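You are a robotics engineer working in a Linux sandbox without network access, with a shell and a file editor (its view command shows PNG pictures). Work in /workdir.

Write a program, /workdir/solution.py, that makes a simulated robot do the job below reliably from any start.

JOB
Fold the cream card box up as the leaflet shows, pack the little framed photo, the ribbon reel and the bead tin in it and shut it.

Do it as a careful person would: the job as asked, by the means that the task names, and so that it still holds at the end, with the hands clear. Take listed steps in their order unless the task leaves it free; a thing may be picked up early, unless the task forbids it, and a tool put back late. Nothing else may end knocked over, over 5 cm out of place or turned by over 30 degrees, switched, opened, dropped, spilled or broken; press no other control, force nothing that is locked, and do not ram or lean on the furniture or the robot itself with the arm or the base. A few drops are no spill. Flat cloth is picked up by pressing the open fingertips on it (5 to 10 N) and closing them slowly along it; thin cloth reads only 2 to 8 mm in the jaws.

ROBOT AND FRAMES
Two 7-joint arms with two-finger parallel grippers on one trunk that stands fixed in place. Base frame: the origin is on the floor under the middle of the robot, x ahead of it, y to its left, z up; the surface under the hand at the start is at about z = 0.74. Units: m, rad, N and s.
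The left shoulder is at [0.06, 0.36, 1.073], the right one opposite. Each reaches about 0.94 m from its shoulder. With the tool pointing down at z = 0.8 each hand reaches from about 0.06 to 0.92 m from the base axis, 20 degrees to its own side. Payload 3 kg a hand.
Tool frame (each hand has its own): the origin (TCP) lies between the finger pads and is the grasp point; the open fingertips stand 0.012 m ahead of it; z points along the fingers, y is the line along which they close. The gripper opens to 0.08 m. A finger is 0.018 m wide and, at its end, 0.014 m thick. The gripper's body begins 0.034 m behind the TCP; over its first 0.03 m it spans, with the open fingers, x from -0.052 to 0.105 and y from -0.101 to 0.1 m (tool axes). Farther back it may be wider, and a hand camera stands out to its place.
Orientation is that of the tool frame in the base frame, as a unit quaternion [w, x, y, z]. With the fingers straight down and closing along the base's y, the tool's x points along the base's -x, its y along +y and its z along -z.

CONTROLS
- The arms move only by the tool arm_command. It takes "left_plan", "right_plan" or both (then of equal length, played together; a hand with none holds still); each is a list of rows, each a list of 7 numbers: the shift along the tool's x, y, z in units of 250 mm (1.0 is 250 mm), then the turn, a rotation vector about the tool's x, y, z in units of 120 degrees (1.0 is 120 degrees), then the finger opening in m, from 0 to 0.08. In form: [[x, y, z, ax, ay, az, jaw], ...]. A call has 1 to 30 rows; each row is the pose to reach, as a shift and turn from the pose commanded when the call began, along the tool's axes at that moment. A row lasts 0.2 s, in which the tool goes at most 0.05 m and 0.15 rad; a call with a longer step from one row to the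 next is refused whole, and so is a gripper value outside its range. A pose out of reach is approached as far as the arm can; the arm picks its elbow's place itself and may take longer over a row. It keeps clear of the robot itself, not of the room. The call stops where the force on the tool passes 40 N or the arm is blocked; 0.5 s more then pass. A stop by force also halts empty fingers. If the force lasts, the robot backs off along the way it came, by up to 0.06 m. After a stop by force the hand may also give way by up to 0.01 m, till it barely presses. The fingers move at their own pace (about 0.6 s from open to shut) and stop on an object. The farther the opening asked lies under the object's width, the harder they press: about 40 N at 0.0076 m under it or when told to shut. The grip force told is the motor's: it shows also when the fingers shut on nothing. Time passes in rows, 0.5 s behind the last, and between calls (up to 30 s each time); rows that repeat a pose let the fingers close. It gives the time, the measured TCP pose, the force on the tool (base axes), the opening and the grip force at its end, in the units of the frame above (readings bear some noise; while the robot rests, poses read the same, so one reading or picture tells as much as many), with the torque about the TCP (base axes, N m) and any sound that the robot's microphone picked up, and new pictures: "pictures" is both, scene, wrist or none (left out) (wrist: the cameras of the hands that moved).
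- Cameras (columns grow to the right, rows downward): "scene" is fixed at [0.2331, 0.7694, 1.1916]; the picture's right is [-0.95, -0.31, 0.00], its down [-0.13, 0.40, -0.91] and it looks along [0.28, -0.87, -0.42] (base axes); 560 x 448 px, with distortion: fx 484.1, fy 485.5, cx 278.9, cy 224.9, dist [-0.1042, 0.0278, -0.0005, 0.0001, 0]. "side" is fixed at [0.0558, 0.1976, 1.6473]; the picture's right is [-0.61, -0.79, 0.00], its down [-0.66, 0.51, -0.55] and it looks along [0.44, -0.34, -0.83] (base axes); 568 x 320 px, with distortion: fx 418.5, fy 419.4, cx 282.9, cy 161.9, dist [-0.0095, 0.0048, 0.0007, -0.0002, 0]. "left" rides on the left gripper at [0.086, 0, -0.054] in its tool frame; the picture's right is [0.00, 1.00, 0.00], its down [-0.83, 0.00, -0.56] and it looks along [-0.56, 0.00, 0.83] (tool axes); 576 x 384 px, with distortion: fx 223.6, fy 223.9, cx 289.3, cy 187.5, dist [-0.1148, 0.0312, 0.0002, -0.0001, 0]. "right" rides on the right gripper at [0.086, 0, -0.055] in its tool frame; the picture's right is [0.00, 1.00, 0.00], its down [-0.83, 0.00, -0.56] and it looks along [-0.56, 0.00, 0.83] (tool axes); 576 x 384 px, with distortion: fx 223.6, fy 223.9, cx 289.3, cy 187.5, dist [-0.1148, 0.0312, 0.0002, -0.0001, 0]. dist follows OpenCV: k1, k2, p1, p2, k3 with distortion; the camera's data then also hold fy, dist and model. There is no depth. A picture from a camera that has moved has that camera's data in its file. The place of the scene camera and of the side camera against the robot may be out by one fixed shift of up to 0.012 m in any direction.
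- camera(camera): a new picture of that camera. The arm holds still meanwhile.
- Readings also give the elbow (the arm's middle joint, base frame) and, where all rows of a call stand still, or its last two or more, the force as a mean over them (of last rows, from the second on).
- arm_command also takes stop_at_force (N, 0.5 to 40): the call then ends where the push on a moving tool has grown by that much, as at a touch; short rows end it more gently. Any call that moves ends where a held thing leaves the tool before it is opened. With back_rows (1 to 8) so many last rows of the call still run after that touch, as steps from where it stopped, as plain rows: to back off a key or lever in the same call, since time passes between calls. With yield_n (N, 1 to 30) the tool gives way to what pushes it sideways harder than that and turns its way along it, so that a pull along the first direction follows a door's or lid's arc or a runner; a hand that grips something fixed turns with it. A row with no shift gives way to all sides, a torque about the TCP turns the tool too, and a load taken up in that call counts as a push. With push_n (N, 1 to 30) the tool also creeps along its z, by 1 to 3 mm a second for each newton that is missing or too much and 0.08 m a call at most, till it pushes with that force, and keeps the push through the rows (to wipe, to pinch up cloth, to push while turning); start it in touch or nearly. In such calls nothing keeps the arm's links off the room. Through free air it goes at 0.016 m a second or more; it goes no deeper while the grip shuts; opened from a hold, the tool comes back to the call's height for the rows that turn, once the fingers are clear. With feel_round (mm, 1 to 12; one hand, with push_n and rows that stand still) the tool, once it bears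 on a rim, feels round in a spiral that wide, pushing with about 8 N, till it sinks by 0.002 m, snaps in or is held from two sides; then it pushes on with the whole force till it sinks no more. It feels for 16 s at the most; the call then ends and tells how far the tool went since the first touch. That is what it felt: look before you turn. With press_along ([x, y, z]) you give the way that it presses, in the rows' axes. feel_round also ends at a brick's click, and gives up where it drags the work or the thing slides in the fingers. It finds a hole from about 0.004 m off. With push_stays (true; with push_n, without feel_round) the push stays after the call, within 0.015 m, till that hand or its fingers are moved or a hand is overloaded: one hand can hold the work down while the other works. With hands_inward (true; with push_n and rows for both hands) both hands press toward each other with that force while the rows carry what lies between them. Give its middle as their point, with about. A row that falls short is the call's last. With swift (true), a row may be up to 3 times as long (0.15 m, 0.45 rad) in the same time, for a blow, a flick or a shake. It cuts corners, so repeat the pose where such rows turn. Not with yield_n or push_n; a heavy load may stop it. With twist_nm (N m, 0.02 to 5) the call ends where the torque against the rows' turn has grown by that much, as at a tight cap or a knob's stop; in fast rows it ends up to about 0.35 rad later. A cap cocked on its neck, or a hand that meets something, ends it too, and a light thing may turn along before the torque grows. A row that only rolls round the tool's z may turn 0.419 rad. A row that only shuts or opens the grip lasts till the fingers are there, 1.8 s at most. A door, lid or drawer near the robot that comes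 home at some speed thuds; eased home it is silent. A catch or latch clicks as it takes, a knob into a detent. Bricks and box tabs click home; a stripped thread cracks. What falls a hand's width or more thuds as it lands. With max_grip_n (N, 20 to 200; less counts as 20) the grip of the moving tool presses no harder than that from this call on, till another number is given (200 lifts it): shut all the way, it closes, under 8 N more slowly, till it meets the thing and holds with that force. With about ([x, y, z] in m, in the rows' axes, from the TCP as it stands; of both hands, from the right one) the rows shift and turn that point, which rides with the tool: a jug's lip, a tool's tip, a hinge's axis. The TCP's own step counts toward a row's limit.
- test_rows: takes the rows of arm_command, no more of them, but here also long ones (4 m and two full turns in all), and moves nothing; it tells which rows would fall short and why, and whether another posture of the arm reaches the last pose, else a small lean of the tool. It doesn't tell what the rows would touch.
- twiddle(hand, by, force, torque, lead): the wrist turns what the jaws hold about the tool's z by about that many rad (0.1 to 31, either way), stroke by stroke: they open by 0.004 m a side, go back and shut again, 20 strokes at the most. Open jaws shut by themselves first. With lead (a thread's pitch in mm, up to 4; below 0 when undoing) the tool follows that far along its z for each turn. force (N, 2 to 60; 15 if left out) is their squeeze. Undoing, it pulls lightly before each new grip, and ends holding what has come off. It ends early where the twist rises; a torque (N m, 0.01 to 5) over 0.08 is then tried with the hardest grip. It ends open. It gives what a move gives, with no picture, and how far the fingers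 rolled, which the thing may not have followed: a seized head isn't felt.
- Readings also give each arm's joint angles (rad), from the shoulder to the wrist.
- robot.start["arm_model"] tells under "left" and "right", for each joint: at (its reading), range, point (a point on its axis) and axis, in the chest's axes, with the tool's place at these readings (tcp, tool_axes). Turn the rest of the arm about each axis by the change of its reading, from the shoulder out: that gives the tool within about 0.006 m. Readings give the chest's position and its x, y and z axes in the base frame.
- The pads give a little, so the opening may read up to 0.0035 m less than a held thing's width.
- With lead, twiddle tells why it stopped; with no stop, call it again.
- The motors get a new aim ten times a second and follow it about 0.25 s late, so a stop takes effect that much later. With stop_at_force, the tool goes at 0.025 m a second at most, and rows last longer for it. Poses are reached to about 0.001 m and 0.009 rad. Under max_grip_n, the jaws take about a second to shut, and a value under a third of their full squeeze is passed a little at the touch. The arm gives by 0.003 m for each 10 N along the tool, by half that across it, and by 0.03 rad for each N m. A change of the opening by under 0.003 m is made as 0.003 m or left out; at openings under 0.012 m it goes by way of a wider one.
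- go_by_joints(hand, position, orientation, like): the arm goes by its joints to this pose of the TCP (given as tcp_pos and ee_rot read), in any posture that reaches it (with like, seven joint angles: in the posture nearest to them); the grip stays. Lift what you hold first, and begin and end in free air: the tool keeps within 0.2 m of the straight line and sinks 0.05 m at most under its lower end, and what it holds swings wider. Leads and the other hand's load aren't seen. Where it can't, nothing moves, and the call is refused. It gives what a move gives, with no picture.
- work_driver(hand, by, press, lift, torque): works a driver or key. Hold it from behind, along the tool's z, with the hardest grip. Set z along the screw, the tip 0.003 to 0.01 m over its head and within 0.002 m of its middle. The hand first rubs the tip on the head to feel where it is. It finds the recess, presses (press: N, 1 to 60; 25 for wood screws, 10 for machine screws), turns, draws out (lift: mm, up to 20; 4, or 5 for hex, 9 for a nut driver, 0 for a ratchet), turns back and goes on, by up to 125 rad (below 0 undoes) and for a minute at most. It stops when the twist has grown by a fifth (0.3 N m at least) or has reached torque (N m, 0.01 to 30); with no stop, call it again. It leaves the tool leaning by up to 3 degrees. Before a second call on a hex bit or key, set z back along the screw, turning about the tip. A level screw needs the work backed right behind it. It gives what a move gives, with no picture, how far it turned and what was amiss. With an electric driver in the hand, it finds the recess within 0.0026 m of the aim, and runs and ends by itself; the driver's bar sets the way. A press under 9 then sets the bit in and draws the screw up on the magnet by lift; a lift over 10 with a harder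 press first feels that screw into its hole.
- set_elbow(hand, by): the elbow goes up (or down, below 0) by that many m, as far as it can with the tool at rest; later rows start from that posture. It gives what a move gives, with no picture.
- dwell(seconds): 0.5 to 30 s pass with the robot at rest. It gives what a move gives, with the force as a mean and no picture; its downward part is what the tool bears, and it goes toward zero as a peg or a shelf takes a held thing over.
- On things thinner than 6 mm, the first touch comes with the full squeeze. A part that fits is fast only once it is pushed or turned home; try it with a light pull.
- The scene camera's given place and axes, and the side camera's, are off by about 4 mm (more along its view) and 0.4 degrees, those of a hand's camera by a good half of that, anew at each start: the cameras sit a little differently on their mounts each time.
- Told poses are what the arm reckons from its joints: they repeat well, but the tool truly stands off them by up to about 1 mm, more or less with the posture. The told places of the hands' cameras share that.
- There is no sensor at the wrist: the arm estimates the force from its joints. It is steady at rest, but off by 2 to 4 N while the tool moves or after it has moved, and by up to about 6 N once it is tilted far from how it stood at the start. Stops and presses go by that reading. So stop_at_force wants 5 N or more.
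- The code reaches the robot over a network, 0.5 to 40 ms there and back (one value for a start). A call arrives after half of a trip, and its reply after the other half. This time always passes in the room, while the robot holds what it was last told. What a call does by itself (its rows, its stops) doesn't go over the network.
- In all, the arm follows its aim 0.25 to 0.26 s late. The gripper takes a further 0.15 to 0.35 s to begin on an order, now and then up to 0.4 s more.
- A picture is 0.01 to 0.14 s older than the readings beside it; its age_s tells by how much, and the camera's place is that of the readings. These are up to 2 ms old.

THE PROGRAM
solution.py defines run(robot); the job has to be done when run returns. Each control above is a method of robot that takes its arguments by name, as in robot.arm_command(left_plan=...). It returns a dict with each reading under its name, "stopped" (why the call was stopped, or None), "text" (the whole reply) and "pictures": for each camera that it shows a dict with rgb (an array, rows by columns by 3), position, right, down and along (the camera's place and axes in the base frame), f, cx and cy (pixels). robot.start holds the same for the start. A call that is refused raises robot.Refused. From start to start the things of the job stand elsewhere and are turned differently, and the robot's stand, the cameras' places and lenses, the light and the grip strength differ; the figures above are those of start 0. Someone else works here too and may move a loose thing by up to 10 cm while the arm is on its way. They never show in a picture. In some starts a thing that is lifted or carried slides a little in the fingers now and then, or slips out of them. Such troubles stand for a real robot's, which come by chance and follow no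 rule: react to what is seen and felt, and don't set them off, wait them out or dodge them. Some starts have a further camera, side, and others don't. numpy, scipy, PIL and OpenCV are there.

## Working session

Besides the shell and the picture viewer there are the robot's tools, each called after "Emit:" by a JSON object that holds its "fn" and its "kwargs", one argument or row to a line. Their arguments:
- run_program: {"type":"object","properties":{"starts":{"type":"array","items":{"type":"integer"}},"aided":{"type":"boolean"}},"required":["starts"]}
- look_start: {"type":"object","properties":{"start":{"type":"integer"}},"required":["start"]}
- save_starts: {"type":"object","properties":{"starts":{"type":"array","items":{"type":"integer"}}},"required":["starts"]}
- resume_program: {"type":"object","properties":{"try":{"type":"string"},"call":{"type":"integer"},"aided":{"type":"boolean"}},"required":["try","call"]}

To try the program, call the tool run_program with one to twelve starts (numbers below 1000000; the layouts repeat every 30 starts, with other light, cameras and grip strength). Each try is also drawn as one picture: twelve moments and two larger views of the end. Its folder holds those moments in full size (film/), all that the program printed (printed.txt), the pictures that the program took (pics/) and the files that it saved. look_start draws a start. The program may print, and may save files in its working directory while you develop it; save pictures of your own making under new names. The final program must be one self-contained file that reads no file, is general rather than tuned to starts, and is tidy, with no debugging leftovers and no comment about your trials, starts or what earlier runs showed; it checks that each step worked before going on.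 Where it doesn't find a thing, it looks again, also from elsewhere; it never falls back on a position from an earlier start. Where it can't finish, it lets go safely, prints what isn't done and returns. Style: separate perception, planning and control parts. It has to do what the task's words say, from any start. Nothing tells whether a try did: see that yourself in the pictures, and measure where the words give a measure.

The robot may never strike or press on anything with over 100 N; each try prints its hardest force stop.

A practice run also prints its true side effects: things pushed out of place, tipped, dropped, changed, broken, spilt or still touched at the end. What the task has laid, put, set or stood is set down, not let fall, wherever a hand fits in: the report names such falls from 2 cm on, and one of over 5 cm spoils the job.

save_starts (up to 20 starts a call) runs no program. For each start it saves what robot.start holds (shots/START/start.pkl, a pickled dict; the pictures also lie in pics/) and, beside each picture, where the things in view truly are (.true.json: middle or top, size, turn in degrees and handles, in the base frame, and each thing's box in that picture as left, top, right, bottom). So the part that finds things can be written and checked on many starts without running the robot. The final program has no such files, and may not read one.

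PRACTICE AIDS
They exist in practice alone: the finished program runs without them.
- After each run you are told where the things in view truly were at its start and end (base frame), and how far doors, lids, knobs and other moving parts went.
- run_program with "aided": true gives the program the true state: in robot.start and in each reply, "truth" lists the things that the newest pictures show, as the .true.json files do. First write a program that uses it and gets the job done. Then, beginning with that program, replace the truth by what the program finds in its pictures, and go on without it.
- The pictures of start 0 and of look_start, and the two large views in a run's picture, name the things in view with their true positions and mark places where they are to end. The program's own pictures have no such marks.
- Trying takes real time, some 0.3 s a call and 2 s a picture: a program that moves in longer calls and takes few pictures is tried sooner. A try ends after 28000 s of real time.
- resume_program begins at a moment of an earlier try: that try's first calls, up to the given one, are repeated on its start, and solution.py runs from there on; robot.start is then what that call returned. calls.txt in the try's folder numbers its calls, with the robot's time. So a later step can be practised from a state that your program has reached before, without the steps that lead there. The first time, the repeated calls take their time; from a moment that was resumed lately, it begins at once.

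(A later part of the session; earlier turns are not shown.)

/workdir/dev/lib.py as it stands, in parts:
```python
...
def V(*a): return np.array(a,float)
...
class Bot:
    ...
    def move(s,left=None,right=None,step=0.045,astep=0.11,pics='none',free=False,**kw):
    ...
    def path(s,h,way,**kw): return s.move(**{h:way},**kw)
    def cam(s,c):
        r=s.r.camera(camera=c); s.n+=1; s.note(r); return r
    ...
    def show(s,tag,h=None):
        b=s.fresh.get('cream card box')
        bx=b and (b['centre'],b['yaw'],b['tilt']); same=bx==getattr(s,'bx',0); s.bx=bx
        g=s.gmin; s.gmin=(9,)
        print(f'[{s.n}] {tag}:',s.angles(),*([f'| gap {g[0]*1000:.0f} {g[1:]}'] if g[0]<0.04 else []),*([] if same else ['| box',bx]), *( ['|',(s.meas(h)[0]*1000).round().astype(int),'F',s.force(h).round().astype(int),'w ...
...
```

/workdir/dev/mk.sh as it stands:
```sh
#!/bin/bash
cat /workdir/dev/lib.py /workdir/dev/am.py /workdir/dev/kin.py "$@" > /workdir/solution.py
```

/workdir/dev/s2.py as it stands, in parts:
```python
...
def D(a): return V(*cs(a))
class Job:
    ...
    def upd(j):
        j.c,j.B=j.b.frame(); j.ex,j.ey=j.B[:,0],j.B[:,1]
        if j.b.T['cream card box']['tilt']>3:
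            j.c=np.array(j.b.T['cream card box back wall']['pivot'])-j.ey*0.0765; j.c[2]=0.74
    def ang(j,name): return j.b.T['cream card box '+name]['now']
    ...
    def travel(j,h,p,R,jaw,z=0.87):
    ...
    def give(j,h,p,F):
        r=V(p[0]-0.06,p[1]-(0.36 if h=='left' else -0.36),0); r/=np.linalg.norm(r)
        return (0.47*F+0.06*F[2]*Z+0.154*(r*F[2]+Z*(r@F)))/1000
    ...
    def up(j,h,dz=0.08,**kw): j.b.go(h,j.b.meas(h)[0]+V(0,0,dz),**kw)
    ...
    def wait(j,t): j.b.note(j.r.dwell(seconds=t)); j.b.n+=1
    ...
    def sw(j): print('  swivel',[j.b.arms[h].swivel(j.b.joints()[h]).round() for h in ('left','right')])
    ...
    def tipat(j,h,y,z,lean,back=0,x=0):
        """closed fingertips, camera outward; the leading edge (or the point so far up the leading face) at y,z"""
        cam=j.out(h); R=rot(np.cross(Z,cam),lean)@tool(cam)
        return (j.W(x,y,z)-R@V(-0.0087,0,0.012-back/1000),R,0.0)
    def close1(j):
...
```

Emit:
{"fn": "resume_program", "kwargs": {
  "try": "054_start5",
  "call": 165,
  "aided": true
}}

```text
start 5: the program ran to its end; ended at 482 s after 25 calls; force stops 0; side effects: none; picture: runs/055_start5/film.png
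truly, at the start (base frame, m): cream card box middle [0.512, -0.013, 0.741], turned -177.0 degrees; little framed photo middle [0.645, 0.23, 0.748], turned -71.0 degrees; cream card box inside top [0.512, -0.014, 0.743], turned -177.0 degrees; ribbon reel middle [0.509, 0.235, 0.749], turned -103.0 degrees; bead tin middle [0.553, -0.365, 0.749], turned -85.0 degrees; cream card box lid middle [0.521, -0.206, 0.741], turned to 0.0 degrees (shut 90.0, open 0.0); cream card box right lid wing middle [0.422, -0.213, 0.741], turned to 0.0 degrees (shut 90.0, open 0.0); cream card box back wall middle [0.516, -0.112, 0.741], turned to -0.0 degrees (shut 90.0, open 0.0); cream card box lid flap middle [0.525, -0.295, 0.741], turned to 0.0 degrees (shut 90.0, open 0.0); cream card box right back ear middle [0.408, -0.117, 0.741], turned to 0.0 degrees (shut 90.0, open 0.0); cream card box left front ear middle [0.616, 0.094, 0.741], turned to -0.0 degrees (shut 90.0, open 0.0); cream card box inner wall middle [0.504, 0.138, 0.741], turned to 0.0 degrees (shut 90.0, open 0.0); cream card box left lid wing middle [0.62, -0.204, 0.741], turned to 0.0 degrees (shut 90.0, open 0.0); cream card box wall top middle [0.506, 0.112, 0.741], turned to -0.0 degrees (shut 90.0, open 0.0); cream card box front wall middle [0.507, 0.086, 0.741], turned to -0.0 degrees (shut 90.0, open 0.0); cream card box left back ear middle [0.625, -0.106, 0.741], turned to 0.0 degrees (shut 90.0, open 0.0)
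truly, at the end (base frame, m): cream card box middle [0.508, -0.011, 0.741], turned -178.0 degrees; little framed photo middle [0.54, 0.008, 0.751], turned 2.0 degrees; cream card box inside top [0.508, -0.012, 0.743], turned -178.0 degrees; ribbon reel middle [0.485, -0.044, 0.752], turned -103.0 degrees; bead tin middle [0.47, 0.015, 0.752], turned -88.0 degrees; cream card box lid flap middle [0.517, -0.224, 0.878], turned to 74.5 degrees (shut 90.0, open 0.0); cream card box lid middle [0.515, -0.177, 0.816], turned to -0.7 degrees (shut 90.0, open 0.0); cardboard base middle [0.608, -0.512, 0.745], turned 70.0 degrees; cream card box right lid wing middle [0.434, -0.171, 0.831], turned to 93.7 degrees (shut 90.0, open 0.0); cream card box left lid wing middle [0.595, -0.165, 0.831], turned to 94.4 degrees (shut 90.0, open 0.0); cream card box wall top middle [0.505, 0.063, 0.787], turned to 84.7 degrees (shut 90.0, open 0.0); cream card box front wall middle [0.505, 0.066, 0.764], turned to 89.4 degrees (shut 90.0, open 0.0); cream card box inner wall middle [0.505, 0.059, 0.765], turned to 94.3 degrees (shut 90.0, open 0.0); cream card box back wall middle [0.512, -0.105, 0.756], turned to 40.3 degrees (shut 90.0, open 0.0); cream card box left back ear middle [0.572, -0.081, 0.764], turned to 90.7 degrees (shut 90.0, open 0.0); cream card box right back ear middle [0.449, -0.085, 0.764], turned to 92.2 degrees (shut 90.0, open 0.0)
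truly, parts that move: cream card box lid turns from 90 (shut) to 0 (open) degrees: 0 at the start, -0.7 to 0 on the way, -0.7 at the end; cream card box right lid wing turns from 90 (shut) to 0 (open) degrees: 0 at the start, 0 to 93.7 on the way, 93.7 at the end; cream card box back wall turns from 90 (shut) to 0 (open) degrees: -0 at the start, -0 to 42.2 on the way, 40.3 at the end; cream card box lid flap turns from 90 (shut) to 0 (open) degrees: 0 at the start, 0 to 74.5 on the way, 74.5 at the end; cream card box right back ear turns from 90 (shut) to 0 (open) degrees: 0 at the start, 0 to 92.2 on the way, 92.2 at the end; cream card box left front ear turns from 90 (shut) to 0 (open) degrees: -0 at the start, -0 to -0 on the way, -0 at the end; cream card box inner wall turns from 90 (shut) to 0 (open) degrees: 0 at the start, 0 to 95.1 on the way, 94.3 at the end; cream card box left lid wing turns from 90 (shut) to 0 (open) degrees: 0 at the start, 0 to 94.4 on the way, 94.4 at the end
[7] grip little framed photo: Ls=89 LBe=91 F=89 T=85 I=94 Fl=74 Rw=94 Lw=94 | box ([0.51, -0.011, 0.741], -178.0, 0) | [645 230 755] F [ 1 -1  1] w 53.6
[9] set: Rs=89 Ls=89 RBe=92 LBe=91 F=89 T=85 I=94 B=40 Fl=74 Lw=94 | [539   9 758] F [0 0 2] w 53.6
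[10] let go: Rs=89 Ls=89 RBe=92 LBe=91 F=89 T=85 I=94 B=40 Fl=74 Lw=94 | box ([0.511, -0.011, 0.741], -178.0, 0) | [539   9 838] F [ 0 -1  1] w 57.5
[12] grip ribbon reel: Rs=89 Ls=89 LBe=91 F=89 T=85 I=94 Fl=74 Rw=94 Lw=94 | [508 235 755] F [1 1 0] w 49.0
[14] set: Rs=89 Ls=89 RBe=92 LBe=91 F=89 T=85 I=94 B=40 Rw=94 Lw=94 | [488 -45 758] F [0 0 1] w 48.9
[15] let go: Rs=89 Ls=89 RBe=92 LBe=91 F=89 T=85 I=94 B=40 Rw=94 Lw=94 | [488 -44 837] F [0 0 1] w 54.0
[18] grip bead tin: RBe=92 LBe=91 F=89 T=85 I=94 B=40 Fl=74 Rw=94 Lw=94 | [ 553 -366  756] F [-1  0  0] w 41.6
   q off 19 [array([-0.54, -0.11,  0.49,  0.05, -0.65, -0.13,  0.44])]
[20] set: Rs=89 Ls=89 RBe=92 LBe=91 F=89 T=85 I=94 B=40 Rw=94 Lw=94 | [472  14 759] F [-2 -1  2] w 41.6
[21] let go: Rs=89 Ls=89 RBe=92 LBe=91 F=89 T=85 I=94 B=40 Rw=94 Lw=94 | box ([0.508, -0.011, 0.741], -178.0, 0) | [471  14 838] F [ 0 -1  0] w 45.6
[23] packed: RBe=92 LBe=91 F=89 T=85 I=94 B=40 Fl=74 Rw=94 Lw=94
little framed photo [-0.0306 -0.0179  0.011 ] 2.0
ribbon reel [0.0261 0.0321 0.012 ] -103.0
bead tin [ 0.0391 -0.0274  0.012 ] -88.0
  home left 18.0
  home right 35.0
```

```bash
cd /workdir; cat > dev/e6.py <<'E'
def run(robot):
    j=Job(robot); b=j.b
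    b.cam('side'); j.upd()
    j.close1(); b.cam('side'); b.cam('scene'); b.show('end'); j.sw()
E
sh dev/mk.sh dev/s2.py dev/e6.py
```

```text
(no output)
```

Emit:
{"fn": "resume_program", "kwargs": {
  "try": "055_start5",
  "call": 190,
  "aided": true
}}

```text
start 5: the program crashed; ended at 501 s after 8 calls; force stops 1, the hardest at 40 N; side effects: gb box is still touched; gb box flap is still touched; picture: runs/056_start5/film.png
truly, at the start (base frame, m): cream card box middle [0.512, -0.013, 0.741], turned -177.0 degrees; little framed photo middle [0.645, 0.23, 0.748], turned -71.0 degrees; cream card box inside top [0.512, -0.014, 0.743], turned -177.0 degrees; ribbon reel middle [0.509, 0.235, 0.749], turned -103.0 degrees; bead tin middle [0.553, -0.365, 0.749], turned -85.0 degrees; cream card box lid middle [0.521, -0.206, 0.741], turned to 0.0 degrees (shut 90.0, open 0.0); cream card box right lid wing middle [0.422, -0.213, 0.741], turned to 0.0 degrees (shut 90.0, open 0.0); cream card box back wall middle [0.516, -0.112, 0.741], turned to -0.0 degrees (shut 90.0, open 0.0); cream card box lid flap middle [0.525, -0.295, 0.741], turned to 0.0 degrees (shut 90.0, open 0.0); cream card box right back ear middle [0.408, -0.117, 0.741], turned to 0.0 degrees (shut 90.0, open 0.0); cream card box left front ear middle [0.616, 0.094, 0.741], turned to -0.0 degrees (shut 90.0, open 0.0); cream card box inner wall middle [0.504, 0.138, 0.741], turned to 0.0 degrees (shut 90.0, open 0.0); cream card box left lid wing middle [0.62, -0.204, 0.741], turned to 0.0 degrees (shut 90.0, open 0.0); cream card box wall top middle [0.506, 0.112, 0.741], turned to -0.0 degrees (shut 90.0, open 0.0); cream card box front wall middle [0.507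, 0.086, 0.741], turned to -0.0 degrees (shut 90.0, open 0.0); cream card box left back ear middle [0.625, -0.106, 0.741], turned to 0.0 degrees (shut 90.0, open 0.0)
truly, at the end (base frame, m): cream card box middle [0.508, 0.008, 0.769], turned -178.0 degrees; little framed photo middle [0.542, 0.008, 0.779], turned 1.0 degrees; cream card box inside top [0.508, 0.006, 0.769], turned -178.0 degrees; ribbon reel middle [0.488, -0.044, 0.76], turned -104.0 degrees; bead tin middle [0.472, 0.011, 0.782], turned -88.0 degrees; cream card box front wall middle [0.506, 0.072, 0.817], turned to 89.4 degrees (shut 90.0, open 0.0); cream card box inner wall middle [0.506, 0.065, 0.815], turned to 94.3 degrees (shut 90.0, open 0.0); cream card box lid flap middle [0.516, -0.199, 0.864], turned to 86.7 degrees (shut 90.0, open 0.0); cream card box lid middle [0.515, -0.159, 0.8], turned to 31.7 degrees (shut 90.0, open 0.0); cream card box wall top middle [0.506, 0.061, 0.837], turned to 84.7 degrees (shut 90.0, open 0.0); cream card box left lid wing middle [0.595, -0.146, 0.815], turned to 94.4 degrees (shut 90.0, open 0.0); cream card box right lid wing middle [0.433, -0.152, 0.815], turned to 93.7 degrees (shut 90.0, open 0.0); cream card box left side middle [0.595, 0.003, 0.79], turned to 89.0 degrees (shut 90.0, open 0.0); cream card box right side middle [0.422, -0.003, 0.79], turned to 89.0 degrees (shut 90.0, open 0.0); cream card box back wall middle [0.512, -0.086, 0.746], turned to 33.0 degrees (shut 90.0, open 0.0); cream card box right back ear middle [0.45, -0.071, 0.764], turned to 89.0 degrees (shut 90.0, open 0.0)
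truly, parts that move: cream card box lid turns from 90 (shut) to 0 (open) degrees: 0 at the start, -0.7 to 31.7 on the way, 31.7 at the end; cream card box right lid wing turns from 90 (shut) to 0 (open) degrees: 0 at the start, 0 to 93.7 on the way, 93.7 at the end; cream card box back wall turns from 90 (shut) to 0 (open) degrees: -0 at the start, -0 to 90 on the way, 33 at the end; cream card box lid flap turns from 90 (shut) to 0 (open) degrees: 0 at the start, 0 to 86.7 on the way, 86.7 at the end; cream card box right back ear turns from 90 (shut) to 0 (open) degrees: 0 at the start, 0 to 92.2 on the way, 89 at the end; cream card box left front ear turns from 90 (shut) to 0 (open) degrees: -0 at the start, -0 to -0 on the way, -0 at the end; cream card box inner wall turns from 90 (shut) to 0 (open) degrees: 0 at the start, 0 to 95 on the way, 94.3 at the end; cream card box left lid wing turns from 90 (shut) to 0 (open) degrees: 0 at the start, 0 to 94.4 on the way, 94.4 at the end
[3] stop: Rs=89 Ls=89 RFe=90 RBe=92 LBe=91 F=89 T=85 I=94 B=40 Fl=74 | box ([0.508, -0.011, 0.741], -178.0, 0) | [504  82 783] F [0 0 1] w 0.0
[5] behind: Rs=89 Ls=89 RFe=90 LBe=91 F=89 T=85 I=94 Fl=74 Rw=94 Lw=94 | box ([0.508, -0.012, 0.741], -178.0, 0) | [ 518 -278  838] F [0 0 1] w 0.0
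[6] lid up: Rs=89 Ls=89 RFe=90 F=89 T=85 I=94 B=90 L=6 Fl=74 Rw=94 Lw=94 | box ([0.508, -0.013, 0.741], -178.0, 0) | [511 -95 894] F [-2 -1  1] w 0.0
   ! 8 stopped in row 7 (right hand): the force on the tool passed its limit at 40 N (the readings are from after the stop); the commanded pose is now the measured one
Traceback (most recent call last):
  File "solution.py", line 454, in run
    j.close1(); b.cam('side'); b.cam('scene'); b.show('end'); j.sw()
    ~~~~~~~~^^
  File "solution.py", line 444, in close1
    b.path(K,[onlid(a) for a in (100,90,80)]+[onlid(65,gap=10),j.tipat(K,175,60,30),j.tipat(K,160,27,30)]); b.show('low',K)
    ~~~~~~^^^^^^^^^^^^^^^^^^^^^^^^^^^^^^^^^^^^^^^^^^^^^^^^^^^^^^^^^^^^^^^^^^^^^^^^^^^^^^^^^^^^^^^^^^^^^^^^
  File "solution.py", line 93, in path
    def path(s,h,way,**kw): return s.move(**{h:way},**kw)
                                   ~~~~~~^^^^^^^^^^^^^^^^
  File "solution.py", line 87, in move
    assert 'other arm' not in r['text'] and 'passed its limit' not in r['text']
           ^^^^^^^^^^^^^^^^^^^^^^^^^^^^^^^^^^^^^^^^^^^^^^^^^^^^^^^^^^^^^^^^^^^^
AssertionError
```

```bash
cd /workdir; cat >> dev/s2.py <<'E'
    def close1(j):
        b=j.b; j.upd(); F,K=j.F,j.Bk; B0=j.ang('back wall')
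        j.travel(F,*j.tipat(F,-90,38,35)); b.path(F,[j.tipat(F,-78.5,38,35)],step=0.01,free=True); b.show('stop',F)
        def on(B,r=170,gap=0,lean=35):
            q=V(76.5,1.5)+r*D(B)+(1.5+gap)*D(B-90); return j.tipat(K,*q,lean)
        p,R,_=on(B0,gap=25); j.travel(K,p+j.ey*0.03,R,0.0,z=0.95); b.show('behind',K)
        b.path(K,[on(B0,gap=25)]+[on(a,lean=np.interp(a,[B0,88],[35,39])) for a in np.linspace(B0,88,10)]); b.show('lid up',K)
        b.path(K,[on(87,r,lean=39) for r in (120,70)]+[on(87,38,lean=35)]); b.show('down',K)
        for ln in (30,15,0,-15,-27):
            p,R,_=j.tipat(K,78,np.interp(ln,[0,5],[47,37]),ln,back=np.interp(ln,[0,5],[10,0])); b.path(K,[(p+j.give(K,p,-5*j.ey),R,0.0)]); b.show(f'lean {ln}',K)
E
sh dev/mk.sh dev/s2.py dev/e6.py
```

```text
(no output)
```

Emit:
{"fn": "resume_program", "kwargs": {
  "try": "055_start5",
  "call": 190,
  "aided": true
}}

```text
start 5: the program ran to its end; ended at 504 s after 14 calls; force stops 0; side effects: gb box front is still touched; gb box back is still touched; gb box lid is still touched; picture: runs/057_start5/film.png
truly, at the start (base frame, m): cream card box middle [0.512, -0.013, 0.741], turned -177.0 degrees; little framed photo middle [0.645, 0.23, 0.748], turned -71.0 degrees; cream card box inside top [0.512, -0.014, 0.743], turned -177.0 degrees; ribbon reel middle [0.509, 0.235, 0.749], turned -103.0 degrees; bead tin middle [0.553, -0.365, 0.749], turned -85.0 degrees; cream card box lid middle [0.521, -0.206, 0.741], turned to 0.0 degrees (shut 90.0, open 0.0); cream card box right lid wing middle [0.422, -0.213, 0.741], turned to 0.0 degrees (shut 90.0, open 0.0); cream card box back wall middle [0.516, -0.112, 0.741], turned to -0.0 degrees (shut 90.0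, open 0.0); cream card box lid flap middle [0.525, -0.295, 0.741], turned to 0.0 degrees (shut 90.0, open 0.0); cream card box right back ear middle [0.408, -0.117, 0.741], turned to 0.0 degrees (shut 90.0, open 0.0); cream card box left front ear middle [0.616, 0.094, 0.741], turned to -0.0 degrees (shut 90.0, open 0.0); cream card box inner wall middle [0.504, 0.138, 0.741], turned to 0.0 degrees (shut 90.0, open 0.0); cream card box left lid wing middle [0.62, -0.204, 0.741], turned to 0.0 degrees (shut 90.0, open 0.0); cream card box wall top middle [0.506, 0.112, 0.741], turned to -0.0 degrees (shut 90.0, open 0.0); cream card box front wall middle [0.507, 0.086, 0.741], turned to -0.0 degrees (shut 90.0, open 0.0); cream card box left back ear middle [0.625, -0.106, 0.741], turned to 0.0 degrees (shut 90.0, open 0.0)
truly, at the end (base frame, m): cream card box middle [0.508, -0.01, 0.741], turned -178.0 degrees; little framed photo middle [0.54, 0.009, 0.751], turned 2.0 degrees; cream card box inside top [0.508, -0.012, 0.743], turned -178.0 degrees; ribbon reel middle [0.485, -0.044, 0.752], turned -104.0 degrees; bead tin middle [0.47, 0.017, 0.752], turned -89.0 degrees; cream card box wall top middle [0.506, 0.062, 0.787], turned to 84.7 degrees (shut 90.0, open 0.0); cream card box front wall middle [0.506, 0.066, 0.764], turned to 90.5 degrees (shut 90.0, open 0.0); cream card box inner wall middle [0.506, 0.059, 0.765], turned to 94.4 degrees (shut 90.0, open 0.0); cream card box back wall middle [0.511, -0.087, 0.764], turned to 90.7 degrees (shut 90.0, open 0.0); cream card box lid flap middle [0.506, 0.058, 0.824], turned to 74.5 degrees (shut 90.0, open 0.0); cream card box left back ear middle [0.572, -0.08, 0.764], turned to 93.0 degrees (shut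 90.0, open 0.0); cream card box right back ear middle [0.449, -0.084, 0.764], turned to 93.0 degrees (shut 90.0, open 0.0); cream card box lid middle [0.508, -0.02, 0.812], turned to 68.2 degrees (shut 90.0, open 0.0); cream card box left lid wing middle [0.589, -0.008, 0.797], turned to 94.4 degrees (shut 90.0, open 0.0); cream card box right lid wing middle [0.427, -0.013, 0.797], turned to 93.7 degrees (shut 90.0, open 0.0); cream card box left side middle [0.595, -0.008, 0.764], turned to 89.0 degrees (shut 90.0, open 0.0)
truly, parts that move: cream card box lid turns from 90 (shut) to 0 (open) degrees: 0 at the start, -0.7 to 68.2 on the way, 68.2 at the end; cream card box right lid wing turns from 90 (shut) to 0 (open) degrees: 0 at the start, 0 to 93.7 on the way, 93.7 at the end; cream card box back wall turns from 90 (shut) to 0 (open) degrees: -0 at the start, -0 to 90.7 on the way, 90.7 at the end; cream card box lid flap turns from 90 (shut) to 0 (open) degrees: 0 at the start, 0 to 74.5 on the way, 74.5 at the end; cream card box right back ear turns from 90 (shut) to 0 (open) degrees: 0 at the start, 0 to 93 on the way, 93 at the end; cream card box left front ear turns from 90 (shut) to 0 (open) degrees: -0 at the start, -0 to -0 on the way, -0 at the end; cream card box inner wall turns from 90 (shut) to 0 (open) degrees: 0 at the start, 0 to 94.4 on the way, 94.4 at the end; cream card box left lid wing turns from 90 (shut) to 0 (open) degrees: 0 at the start, 0 to 94.4 on the way, 94.4 at the end
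[3] stop: Rs=89 Ls=89 RBe=92 LBe=91 F=89 T=85 I=94 B=40 Fl=74 | box ([0.508, -0.011, 0.741], -178.0, 0) | [504  82 783] F [0 0 1] w 0.0
[5] behind: Rs=89 Ls=89 RBe=92 LBe=91 F=89 T=85 I=94 Fl=74 Rw=94 Lw=94 | box ([0.508, -0.012, 0.741], -178.0, 0) | [ 517 -278  836] F [-1  0  0] w 0.0
[6] lid up: Rs=89 Ls=89 LBe=91 F=89 T=85 I=94 B=85 L=5 Fl=74 Rw=94 Lw=94 | [ 512 -109  916] F [-2  0  0] w 0.0
[7] down: Rs=89 Ls=89 RBe=92 LBe=91 F=89 T=85 I=94 B=88 L=4 Rw=94 Lw=94 | box ([0.508, -0.012, 0.742], -178.0, 0) | [ 512 -106  784] F [-1 -1 -1] w 0.0
[8] lean 30: Rs=89 Ls=89 RBe=92 LBe=91 F=91 T=85 I=94 B=91 L=7 Rw=94 Lw=94 | box ([0.508, -0.01, 0.742], -178.0, 0) | [ 513 -101  784] F [ 0 -4  0] w 0.0
[9] lean 15: Rs=89 Ls=89 RBe=92 LBe=92 F=91 T=85 I=94 B=91 L=24 Rw=94 Lw=94 | [512 -99 787] F [ 0 -5  0] w 0.0
[10] lean 0: Ls=89 RBe=93 LBe=93 F=91 T=85 I=94 B=91 L=41 Fl=74 Rw=94 Lw=94 | box ([0.508, -0.01, 0.741], -178.0, 0) | [512 -96 790] F [-1 -4  2] w 0.0
[11] lean -15: Ls=89 RBe=93 LBe=93 F=91 T=85 I=94 B=91 L=56 Fl=74 Rw=94 Lw=94 | [512 -95 792] F [-1 -4  2] w 0.0
[12] lean -27: Ls=89 RBe=93 LBe=93 F=91 T=85 I=94 B=91 L=68 Fl=74 Rw=94 Lw=94 | [512 -94 794] F [ 1 -5  1] w 0.0
[14] end: Ls=89 RBe=93 LBe=93 F=90 T=85 I=94 B=91 L=68 Fl=74 Rw=94 Lw=94
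  swivel [np.float64(37.0), np.float64(49.0)]
```

```bash
cd /workdir; cat >> dev/s2.py <<'E'
    def close2(j):
        b=j.b; F,K=j.F,j.Bk
        def fl(o,phi,r=20,gap=0,n=0):
            q=V(76.5,46.7)+142.9*D(180-o)+r*D(180-o+phi)+(1.5+gap)*D(90-o+phi); p,R,_=j.tipat(F,*q,35); return (p+j.give(F,p,n*j.ey),R,0.0)
        def pitch(ln,n=3):
            p,R,_=j.tipat(K,78,47,ln,back=10); return (p+j.give(K,p,-n*j.ey),R,0.0)
        b.path(K,[pitch(-27,1)])
        b.path(F,[j.tipat(F,-100,40,35),j.tipat(F,-100,85,35),fl(22,75,gap=5)],step=0.02); b.show('at flap',F)
        for a in ((22,85,20,0,1),(22,95,20,0,3),(21,104,20,0,4)): b.path(F,[fl(*a)],step=0.004); b.show(a,F)
        for o in (17,13):
            b.move(**{F:[fl(o,104,n=4)],K:[pitch(o-49)]},step=0.004); b.show(o,F)
        p,R,_=b.cmd[F]+[0]; b.path(F,[(p-j.ey*0.02,R)],step=0.004); b.show('off',F)
        b.path(F,[j.tipat(F,-90,100,35),j.tipat(F,-48,100,25),j.tipat(F,-48,84,25)]); b.show('over',F)
        for z in (70,60,55,52): b.path(F,[j.tipat(F,-50,z,25)],step=0.005); b.show(z,F)
        j.wait(3)
        j.up(F,0.05); b.show('F up'); p,R,_=pitch(-20); b.path(K,[(p+j.ey*0.02+Z*0.01,R),(p+j.ey*0.04+Z*0.08,R)]); b.show('K up')
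        j.wait(10); b.cam('side'); b.show('end')
E
cat > dev/e6.py <<'E'
def run(robot):
    j=Job(robot); b=j.b
    b.cam('side'); j.upd()
    j.close2(); b.cam('scene'); b.show('end'); j.sw()
E
sh dev/mk.sh dev/s2.py dev/e6.py; python3 - <<'E'
s=open('/workdir/dev/e6.py').read().replace("j.close2()","j.close1(); j.close2()")
open('/workdir/dev/e6.py','w').write(s)
E
sh dev/mk.sh dev/s2.py dev/e6.py
```

```text
(no output)
```

Emit:
{"fn": "resume_program", "kwargs": {
  "try": "055_start5",
  "call": 190,
  "aided": true
}}

```text
start 5: the program crashed; ended at 513 s after 20 calls; force stops 0; side effects: gb box back is still touched; gb box lid is still touched; picture: runs/058_start5/film.png
truly, at the start (base frame, m): cream card box middle [0.512, -0.013, 0.741], turned -177.0 degrees; little framed photo middle [0.645, 0.23, 0.748], turned -71.0 degrees; cream card box inside top [0.512, -0.014, 0.743], turned -177.0 degrees; ribbon reel middle [0.509, 0.235, 0.749], turned -103.0 degrees; bead tin middle [0.553, -0.365, 0.749], turned -85.0 degrees; cream card box lid middle [0.521, -0.206, 0.741], turned to 0.0 degrees (shut 90.0, open 0.0); cream card box right lid wing middle [0.422, -0.213, 0.741], turned to 0.0 degrees (shut 90.0, open 0.0); cream card box back wall middle [0.516, -0.112, 0.741], turned to -0.0 degrees (shut 90.0, open 0.0); cream card box lid flap middle [0.525, -0.295, 0.741], turned to 0.0 degrees (shut 90.0, open 0.0); cream card box right back ear middle [0.408, -0.117, 0.741], turned to 0.0 degrees (shut 90.0, open 0.0); cream card box left front ear middle [0.616, 0.094, 0.741], turned to -0.0 degrees (shut 90.0, open 0.0); cream card box inner wall middle [0.504, 0.138, 0.741], turned to 0.0 degrees (shut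 90.0, open 0.0); cream card box left lid wing middle [0.62, -0.204, 0.741], turned to 0.0 degrees (shut 90.0, open 0.0); cream card box wall top middle [0.506, 0.112, 0.741], turned to -0.0 degrees (shut 90.0, open 0.0); cream card box front wall middle [0.507, 0.086, 0.741], turned to -0.0 degrees (shut 90.0, open 0.0); cream card box left back ear middle [0.625, -0.106, 0.741], turned to 0.0 degrees (shut 90.0, open 0.0)
truly, at the end (base frame, m): cream card box middle [0.509, -0.011, 0.741], turned -178.0 degrees; little framed photo middle [0.541, 0.009, 0.751], turned 2.0 degrees; cream card box inside top [0.509, -0.013, 0.743], turned -178.0 degrees; ribbon reel middle [0.486, -0.044, 0.752], turned -104.0 degrees; bead tin middle [0.471, 0.016, 0.752], turned -89.0 degrees; cream card box wall top middle [0.507, 0.062, 0.787], turned to 84.7 degrees (shut 90.0, open 0.0); cream card box lid flap middle [0.507, 0.054, 0.799], turned to 96.7 degrees (shut 90.0, open 0.0); cream card box back wall middle [0.511, -0.087, 0.764], turned to 90.6 degrees (shut 90.0, open 0.0); cream card box front wall middle [0.507, 0.066, 0.764], turned to 89.3 degrees (shut 90.0, open 0.0); cream card box inner wall middle [0.507, 0.059, 0.765], turned to 94.3 degrees (shut 90.0, open 0.0); cream card box right back ear middle [0.45, -0.085, 0.764], turned to 93.0 degrees (shut 90.0, open 0.0); cream card box left back ear middle [0.573, -0.082, 0.764], turned to 91.8 degrees (shut 90.0, open 0.0); cream card box lid middle [0.509, -0.017, 0.802], turned to 77.1 degrees (shut 90.0, open 0.0); cream card box right lid wing middle [0.428, -0.013, 0.786], turned to 93.7 degrees (shut 90.0, open 0.0); cream card box left lid wing middle [0.59, -0.008, 0.786], turned to 94.4 degrees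 (shut 90.0, open 0.0); cream card box right side middle [0.422, -0.014, 0.764], turned to 88.9 degrees (shut 90.0, open 0.0)
truly, parts that move: cream card box lid turns from 90 (shut) to 0 (open) degrees: 0 at the start, -0.7 to 77.5 on the way, 77.1 at the end; cream card box right lid wing turns from 90 (shut) to 0 (open) degrees: 0 at the start, 0 to 93.7 on the way, 93.7 at the end; cream card box back wall turns from 90 (shut) to 0 (open) degrees: -0 at the start, -0 to 90.7 on the way, 90.6 at the end; cream card box lid flap turns from 90 (shut) to 0 (open) degrees: 0 at the start, 0 to 112.5 on the way, 96.7 at the end; cream card box right back ear turns from 90 (shut) to 0 (open) degrees: 0 at the start, 0 to 93 on the way, 93 at the end; cream card box left front ear turns from 90 (shut) to 0 (open) degrees: -0 at the start, -0 to -0 on the way, -0 at the end; cream card box inner wall turns from 90 (shut) to 0 (open) degrees: 0 at the start, 0 to 94.4 on the way, 94.3 at the end; cream card box left lid wing turns from 90 (shut) to 0 (open) degrees: 0 at the start, 0 to 94.4 on the way, 94.4 at the end
Ls=89 RBe=92 LBe=92 F=91 T=85 I=94 B=91 L=24 Rw=94 Lw=94 | box ([0.509, -0.01, 0.742], -178.0, 0) | [512 -99 786] F [ 0 -5 -1] w 0.0
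[10] lean 0: Ls=89 RBe=93 LBe=93 F=91 T=85 I=94 B=91 L=41 Fl=74 Rw=94 Lw=94 | box ([0.508, -0.01, 0.741], -178.0, 0) | [511 -96 790] F [-1 -5  1] w 0.0
[11] lean -15: Ls=89 RBe=93 LBe=93 F=91 T=85 I=94 B=91 L=56 Fl=74 Rw=94 Lw=94 | box ([0.509, -0.01, 0.741], -178.0, 0) | [512 -95 792] F [-1 -4  2] w 0.0
[12] lean -27: Ls=89 RBe=93 LBe=93 F=90 T=85 I=94 B=91 L=68 Fl=74 Rw=94 Lw=94 | [512 -94 794] F [ 0 -5  0] w 0.0
[14] at flap: Ls=89 RBe=93 LBe=93 F=89 T=85 I=94 B=91 L=69 Fl=74 Rw=94 Lw=94 | box ([0.509, -0.011, 0.741], -178.0, 0) | [504  76 833] F [0 0 1] w 0.0
[15] (22, 85, 20, 0, 1): Ls=89 RBe=93 LBe=92 F=89 T=85 I=94 B=90 L=69 Fl=83 Rw=94 Lw=94 | [505  69 828] F [-2  2  2] w 0.0
[16] (22, 95, 20, 0, 3): Ls=89 RBe=93 LBe=92 F=89 T=85 I=94 B=90 L=70 Fl=99 Rw=94 Lw=94 | gap 38 (17, 13) | [505  65 827] F [1 3 2] w 0.0
[17] (21, 104, 20, 0, 4): Ls=89 RBe=93 LBe=92 F=89 T=85 I=94 B=90 L=69 Fl=108 Rw=94 Lw=94 | gap 37 (17, 13) | [505  62 824] F [-1  4  2] w 0.0
[18] 17: Rs=89 RBe=93 LBe=92 F=89 T=85 I=94 B=90 L=73 Fl=112 Rw=94 Lw=94 | gap 24 (17, 13) | [505  64 814] F [0 3 2] w 0.0
[19] 13: Rs=89 RBe=93 LBe=92 F=89 T=85 I=94 B=90 L=78 Fl=109 Rw=94 Lw=94 | gap 17 (17, 13) | [505  66 804] F [0 2 3] w 0.0
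[20] off: Rs=89 RBe=93 LBe=92 F=89 T=85 I=94 B=91 L=77 Fl=97 Rw=94 Lw=94 | gap 27 (17, 13) | [504  85 804] F [ 0 -1  2] w 0.0
   GAP 20 (np.float64(-0.028310529808476967), 14, 11)
Traceback (most recent call last):
  File "solution.py", line 481, in run
    j.close1(); j.close2(); b.cam('scene'); b.show('end'); j.sw()
                ~~~~~~~~^^
  File "solution.py", line 473, in close2
    b.path(F,[j.tipat(F,-90,100,35),j.tipat(F,-48,100,25),j.tipat(F,-48,84,25)]); b.show('over',F)
    ~~~~~~^^^^^^^^^^^^^^^^^^^^^^^^^^^^^^^^^^^^^^^^^^^^^^^^^^^^^^^^^^^^^^^^^^^^^^
  File "solution.py", line 93, in path
    def path(s,h,way,**kw): return s.move(**{h:way},**kw)
                                   ~~~~~~^^^^^^^^^^^^^^^^
  File "solution.py", line 71, in move
    if s.gmin[0]<0.002: print('   GAP',s.n,s.gmin); assert s.gmin[0]>-0.025
                                                           ^^^^^^^^^^^^^^^^
AssertionError
```

```bash
cd /workdir; python3 - <<'E'
s=open('dev/s2.py').read()
s=s.replace("""        b.path(F,[j.tipat(F,-90,100,35),j.tipat(F,-48,100,25),j.tipat(F,-48,84,25)]); b.show('over',F)
        for z in (70,60,55,52): b.path(F,[j.tipat(F,-50,z,25)],step=0.005); b.show(z,F)
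""","""        b.path(K,[pitch(a,1) for a in (-25,-10,0)]+[j.tipat(K,78,38,10)]); b.show('K back',K)
        b.path(F,[j.tipat(F,-90,100,35),j.tipat(F,-48,100,15),j.tipat(F,-48,84,15)]); b.show('over',F)
        for z in (70,60,55,52,49): b.path(F,[j.tipat(F,-50,z,15)],step=0.005); b.show(z,F)
""")
s=s.replace("p,R,_=pitch(-20); b.path(K,[(p+j.ey*0.02+Z*0.01,R)","p,R=b.cmd[K]; b.path(K,[(p+j.ey*0.02+Z*0.01,R)")
open('dev/s2.py','w').write(s)
E
sh dev/mk.sh dev/s2.py dev/e6.py
```

```text
(no output)
```

Emit:
{"fn": "resume_program", "kwargs": {
  "try": "055_start5",
  "call": 190,
  "aided": true
}}

```text
start 5: the program ran to its end; ended at 539 s after 33 calls; force stops 0; side effects: none; picture: runs/059_start5/film.png
truly, at the start (base frame, m): cream card box middle [0.512, -0.013, 0.741], turned -177.0 degrees; little framed photo middle [0.645, 0.23, 0.748], turned -71.0 degrees; cream card box inside top [0.512, -0.014, 0.743], turned -177.0 degrees; ribbon reel middle [0.509, 0.235, 0.749], turned -103.0 degrees; bead tin middle [0.553, -0.365, 0.749], turned -85.0 degrees; cream card box lid middle [0.521, -0.206, 0.741], turned to 0.0 degrees (shut 90.0, open 0.0); cream card box right lid wing middle [0.422, -0.213, 0.741], turned to 0.0 degrees (shut 90.0, open 0.0); cream card box back wall middle [0.516, -0.112, 0.741], turned to -0.0 degrees (shut 90.0, open 0.0); cream card box lid flap middle [0.525, -0.295, 0.741], turned to 0.0 degrees (shut 90.0, open 0.0); cream card box right back ear middle [0.408, -0.117, 0.741], turned to 0.0 degrees (shut 90.0, open 0.0); cream card box left front ear middle [0.616, 0.094, 0.741], turned to -0.0 degrees (shut 90.0, open 0.0); cream card box inner wall middle [0.504, 0.138, 0.741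], turned to 0.0 degrees (shut 90.0, open 0.0); cream card box left lid wing middle [0.62, -0.204, 0.741], turned to 0.0 degrees (shut 90.0, open 0.0); cream card box wall top middle [0.506, 0.112, 0.741], turned to -0.0 degrees (shut 90.0, open 0.0); cream card box front wall middle [0.507, 0.086, 0.741], turned to -0.0 degrees (shut 90.0, open 0.0); cream card box left back ear middle [0.625, -0.106, 0.741], turned to 0.0 degrees (shut 90.0, open 0.0)
truly, at the end (base frame, m): cream card box middle [0.507, 0.008, 0.741], turned -178.0 degrees; little framed photo middle [0.539, 0.027, 0.751], turned 2.0 degrees; ribbon reel middle [0.484, -0.027, 0.752], turned -103.0 degrees; bead tin middle [0.469, 0.033, 0.752], turned -88.0 degrees; cream card box lid middle [0.51, -0.092, 0.848], turned to 43.5 degrees (shut 90.0, open 0.0); cream card box wall top middle [0.504, 0.081, 0.787], turned to 84.8 degrees (shut 90.0, open 0.0); cream card box inner wall middle [0.504, 0.077, 0.765], turned to 94.3 degrees (shut 90.0, open 0.0); cream card box lid flap middle [0.509, -0.07, 0.927], turned to 60.3 degrees (shut 90.0, open 0.0); cream card box front wall middle [0.504, 0.084, 0.764], turned to 89.4 degrees (shut 90.0, open 0.0); cream card box left lid wing middle [0.59, -0.072, 0.849], turned to 94.3 degrees (shut 90.0, open 0.0); cream card box right lid wing middle [0.429, -0.077, 0.849], turned to 93.6 degrees (shut 90.0, open 0.0); cream card box back wall middle [0.51, -0.083, 0.759], turned to 51.0 degrees (shut 90.0, open 0.0); cream card box left side middle [0.593, 0.011, 0.764], turned to 88.9 degrees (shut 90.0, open 0.0); cream card box right side middle [0.42, 0.004, 0.764], turned to 88.9 degrees (shut 90.0, open 0.0); cream card box left back ear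 middle [0.571, -0.063, 0.764], turned to 91.5 degrees (shut 90.0, open 0.0); cream card box right back ear middle [0.448, -0.067, 0.764], turned to 92.6 degrees (shut 90.0, open 0.0)
truly, parts that move: cream card box lid turns from 90 (shut) to 0 (open) degrees: 0 at the start, -0.7 to 78.1 on the way, 43.5 at the end; cream card box right lid wing turns from 90 (shut) to 0 (open) degrees: 0 at the start, 0 to 93.7 on the way, 93.6 at the end; cream card box back wall turns from 90 (shut) to 0 (open) degrees: -0 at the start, -0 to 90.6 on the way, 51 at the end; cream card box lid flap turns from 90 (shut) to 0 (open) degrees: 0 at the start, 0 to 122.9 on the way, 60.3 at the end; cream card box right back ear turns from 90 (shut) to 0 (open) degrees: 0 at the start, 0 to 92.7 on the way, 92.6 at the end; cream card box left front ear turns from 90 (shut) to 0 (open) degrees: -0 at the start, -0 to -0 on the way, -0 at the end; cream card box inner wall turns from 90 (shut) to 0 (open) degrees: 0 at the start, 0 to 94.3 on the way, 94.3 at the end; cream card box left lid wing turns from 90 (shut) to 0 (open) degrees: 0 at the start, 0 to 94.4 on the way, 94.3 at the end
=85 I=94 B=91 L=68 Fl=74 Rw=94 Lw=94 | box ([0.508, -0.01, 0.741], -178.0, 0) | [512 -94 794] F [-1 -6  1] w 0.0
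[14] at flap: Ls=89 RBe=93 LBe=93 F=89 T=85 I=94 B=91 L=69 Fl=74 Rw=94 Lw=94 | box ([0.508, -0.011, 0.741], -178.0, 0) | [505  76 833] F [0 1 0] w 0.0
[15] (22, 85, 20, 0, 1): Ls=89 RBe=93 LBe=92 F=89 T=85 I=94 B=90 L=69 Fl=81 Rw=94 Lw=94 | [504  70 828] F [-2  2  2] w 0.0
[16] (22, 95, 20, 0, 3): Ls=89 RBe=93 LBe=92 F=89 T=85 I=94 B=90 L=70 Fl=98 Rw=94 Lw=94 | gap 38 (17, 13) | box ([0.509, -0.011, 0.741], -178.0, 0) | [505  65 827] F [0 3 3] w 0.0
[17] (21, 104, 20, 0, 4): Ls=89 RBe=93 LBe=92 F=89 T=85 I=94 B=90 L=70 Fl=109 Rw=94 Lw=94 | gap 37 (17, 13) | [506  63 824] F [0 3 2] w 0.0
[18] 17: Ls=89 RBe=93 LBe=92 F=89 T=85 I=94 B=90 L=74 Fl=109 Rw=94 Lw=94 | gap 24 (17, 13) | box ([0.508, -0.011, 0.741], -178.0, 0) | [505  65 814] F [0 3 1] w 0.0
[19] 13: Rs=89 RBe=93 LBe=92 F=89 T=85 I=94 B=89 L=78 Fl=110 Rw=94 Lw=94 | gap 17 (17, 13) | [505  65 804] F [-1  3  3] w 0.0
[20] off: Ls=89 RBe=93 LBe=92 F=89 T=85 I=94 B=90 L=78 Fl=96 Rw=94 Lw=94 | gap 27 (17, 13) | [504  85 804] F [ 0 -1  1] w 0.0
[21] K back: Rs=89 Ls=89 RBe=93 LBe=92 F=89 T=85 I=94 B=71 L=49 Rw=94 Lw=94 | box ([0.507, 0.004, 0.741], -178.0, 0) | [512 -99 788] F [-1 -1  1] w 0.0
   q off 22 [array([ 0.13,  0.06, -0.11,  0.01,  0.22, -0.03, -0.15])]
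[22] over: Ls=89 RBe=93 LBe=92 F=89 T=85 I=94 B=68 L=54 Fl=91 Rw=94 Lw=94 | box ([0.506, 0.005, 0.741], -178.0, 0) | [505  49 833] F [ 0 -1  1] w 0.0
[23] 70: Rs=89 Ls=89 RBe=93 LBe=92 F=89 T=85 I=94 B=68 L=58 Fl=108 Lw=94 | box ([0.507, 0.005, 0.741], -178.0, 0) | [505  51 820] F [0 0 4] w 0.0
[24] 60: Rs=89 Ls=89 RBe=93 LBe=92 F=89 T=85 I=94 B=68 L=60 Fl=120 Lw=94 | [505  51 809] F [0 0 4] w 0.0
[25] 55: Rs=89 Ls=89 RBe=93 LBe=92 F=89 T=85 I=94 B=68 L=60 Fl=123 Lw=94 | [505  51 805] F [1 0 3] w 0.0
[26] 52: Rs=89 Ls=89 RBe=93 LBe=92 F=89 T=85 I=94 B=68 L=52 Fl=76 Lw=94 | box ([0.507, 0.006, 0.741], -178.0, 0) | [505  50 801] F [-1 -1  1] w 0.0
[27] 49: Rs=89 Ls=89 RBe=93 LBe=92 F=89 T=85 I=94 B=68 L=52 Fl=75 Lw=94 | [505  51 799] F [-2 -1  2] w 0.0
[29] F up: Ls=89 RBe=93 LBe=92 F=89 T=85 I=94 B=68 L=50 Fl=46 Rw=94 Lw=94 | box ([0.507, 0.008, 0.741], -178.0, 0)
[30] K up: Rs=89 Ls=89 LBe=92 F=89 T=85 I=94 B=51 L=44 Fl=60 Rw=94 Lw=94
[32] end: Rs=89 Ls=89 RBe=93 LBe=92 F=89 T=85 I=94 B=51 L=44 Fl=60 Rw=94 Lw=94
[33] end: Rs=89 Ls=89 RBe=93 LBe=92 F=89 T=85 I=94 B=51 L=44 Fl=60 Rw=94 Lw=94
  swivel [np.float64(30.0), np.float64(69.0)]
```

```bash
cd /workdir; cat >> dev/s2.py <<'E'
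    def close2(j):
        b=j.b; F,K=j.F,j.Bk
        def fl(o,phi,r=20,gap=0,n=0):
            q=V(76.5,46.7)+142.9*D(180-o)+r*D(180-o+phi)+(1.5+gap)*D(90-o+phi); p,R,_=j.tipat(F,*q,35); return (p+j.give(F,p,n*j.ey),R,0.0)
        def pitch(ln,n=3):
            p,R,_=j.tipat(K,78,47,ln,back=10); return (p+j.give(K,p,-n*j.ey),R,0.0)
        b.path(K,[pitch(-27,1)])
        b.path(F,[j.tipat(F,-100,40,35),j.tipat(F,-100,85,35),fl(22,75,gap=5)],step=0.02)
        b.path(F,[fl(*a) for a in ((22,85,20,0,1),(22,93,20,0,2),(21,99,20,0,3))],step=0.004); b.show('in',F)
        b.move(**{F:[fl(o,99,n=3) for o in (17,13)],K:[pitch(o-49) for o in (17,13)]},step=0.004); b.show(13,F)
        b.path(F,[j.tipat(F,-95,66,35),j.tipat(F,-95,36,38),j.tipat(F,-78.5,36,38)],step=0.01); b.show('stop',F)
        for a in (-42,-47,-50,-52): b.path(K,[pitch(a,4)],astep=0.05); b.show(a,K)
        j.wait(8); j.sw()
        for a in (-45,-30,-10): b.path(K,[pitch(a,4)]); b.show(a,K)
        p,R=b.cmd[K]; b.path(K,[(p+j.ey*0.012,R)],step=0.002); b.show('K off')
        j.wait(10); b.cam('side'); b.show('end')
E
sh dev/mk.sh dev/s2.py dev/e6.py
```

```text
(no output)
```

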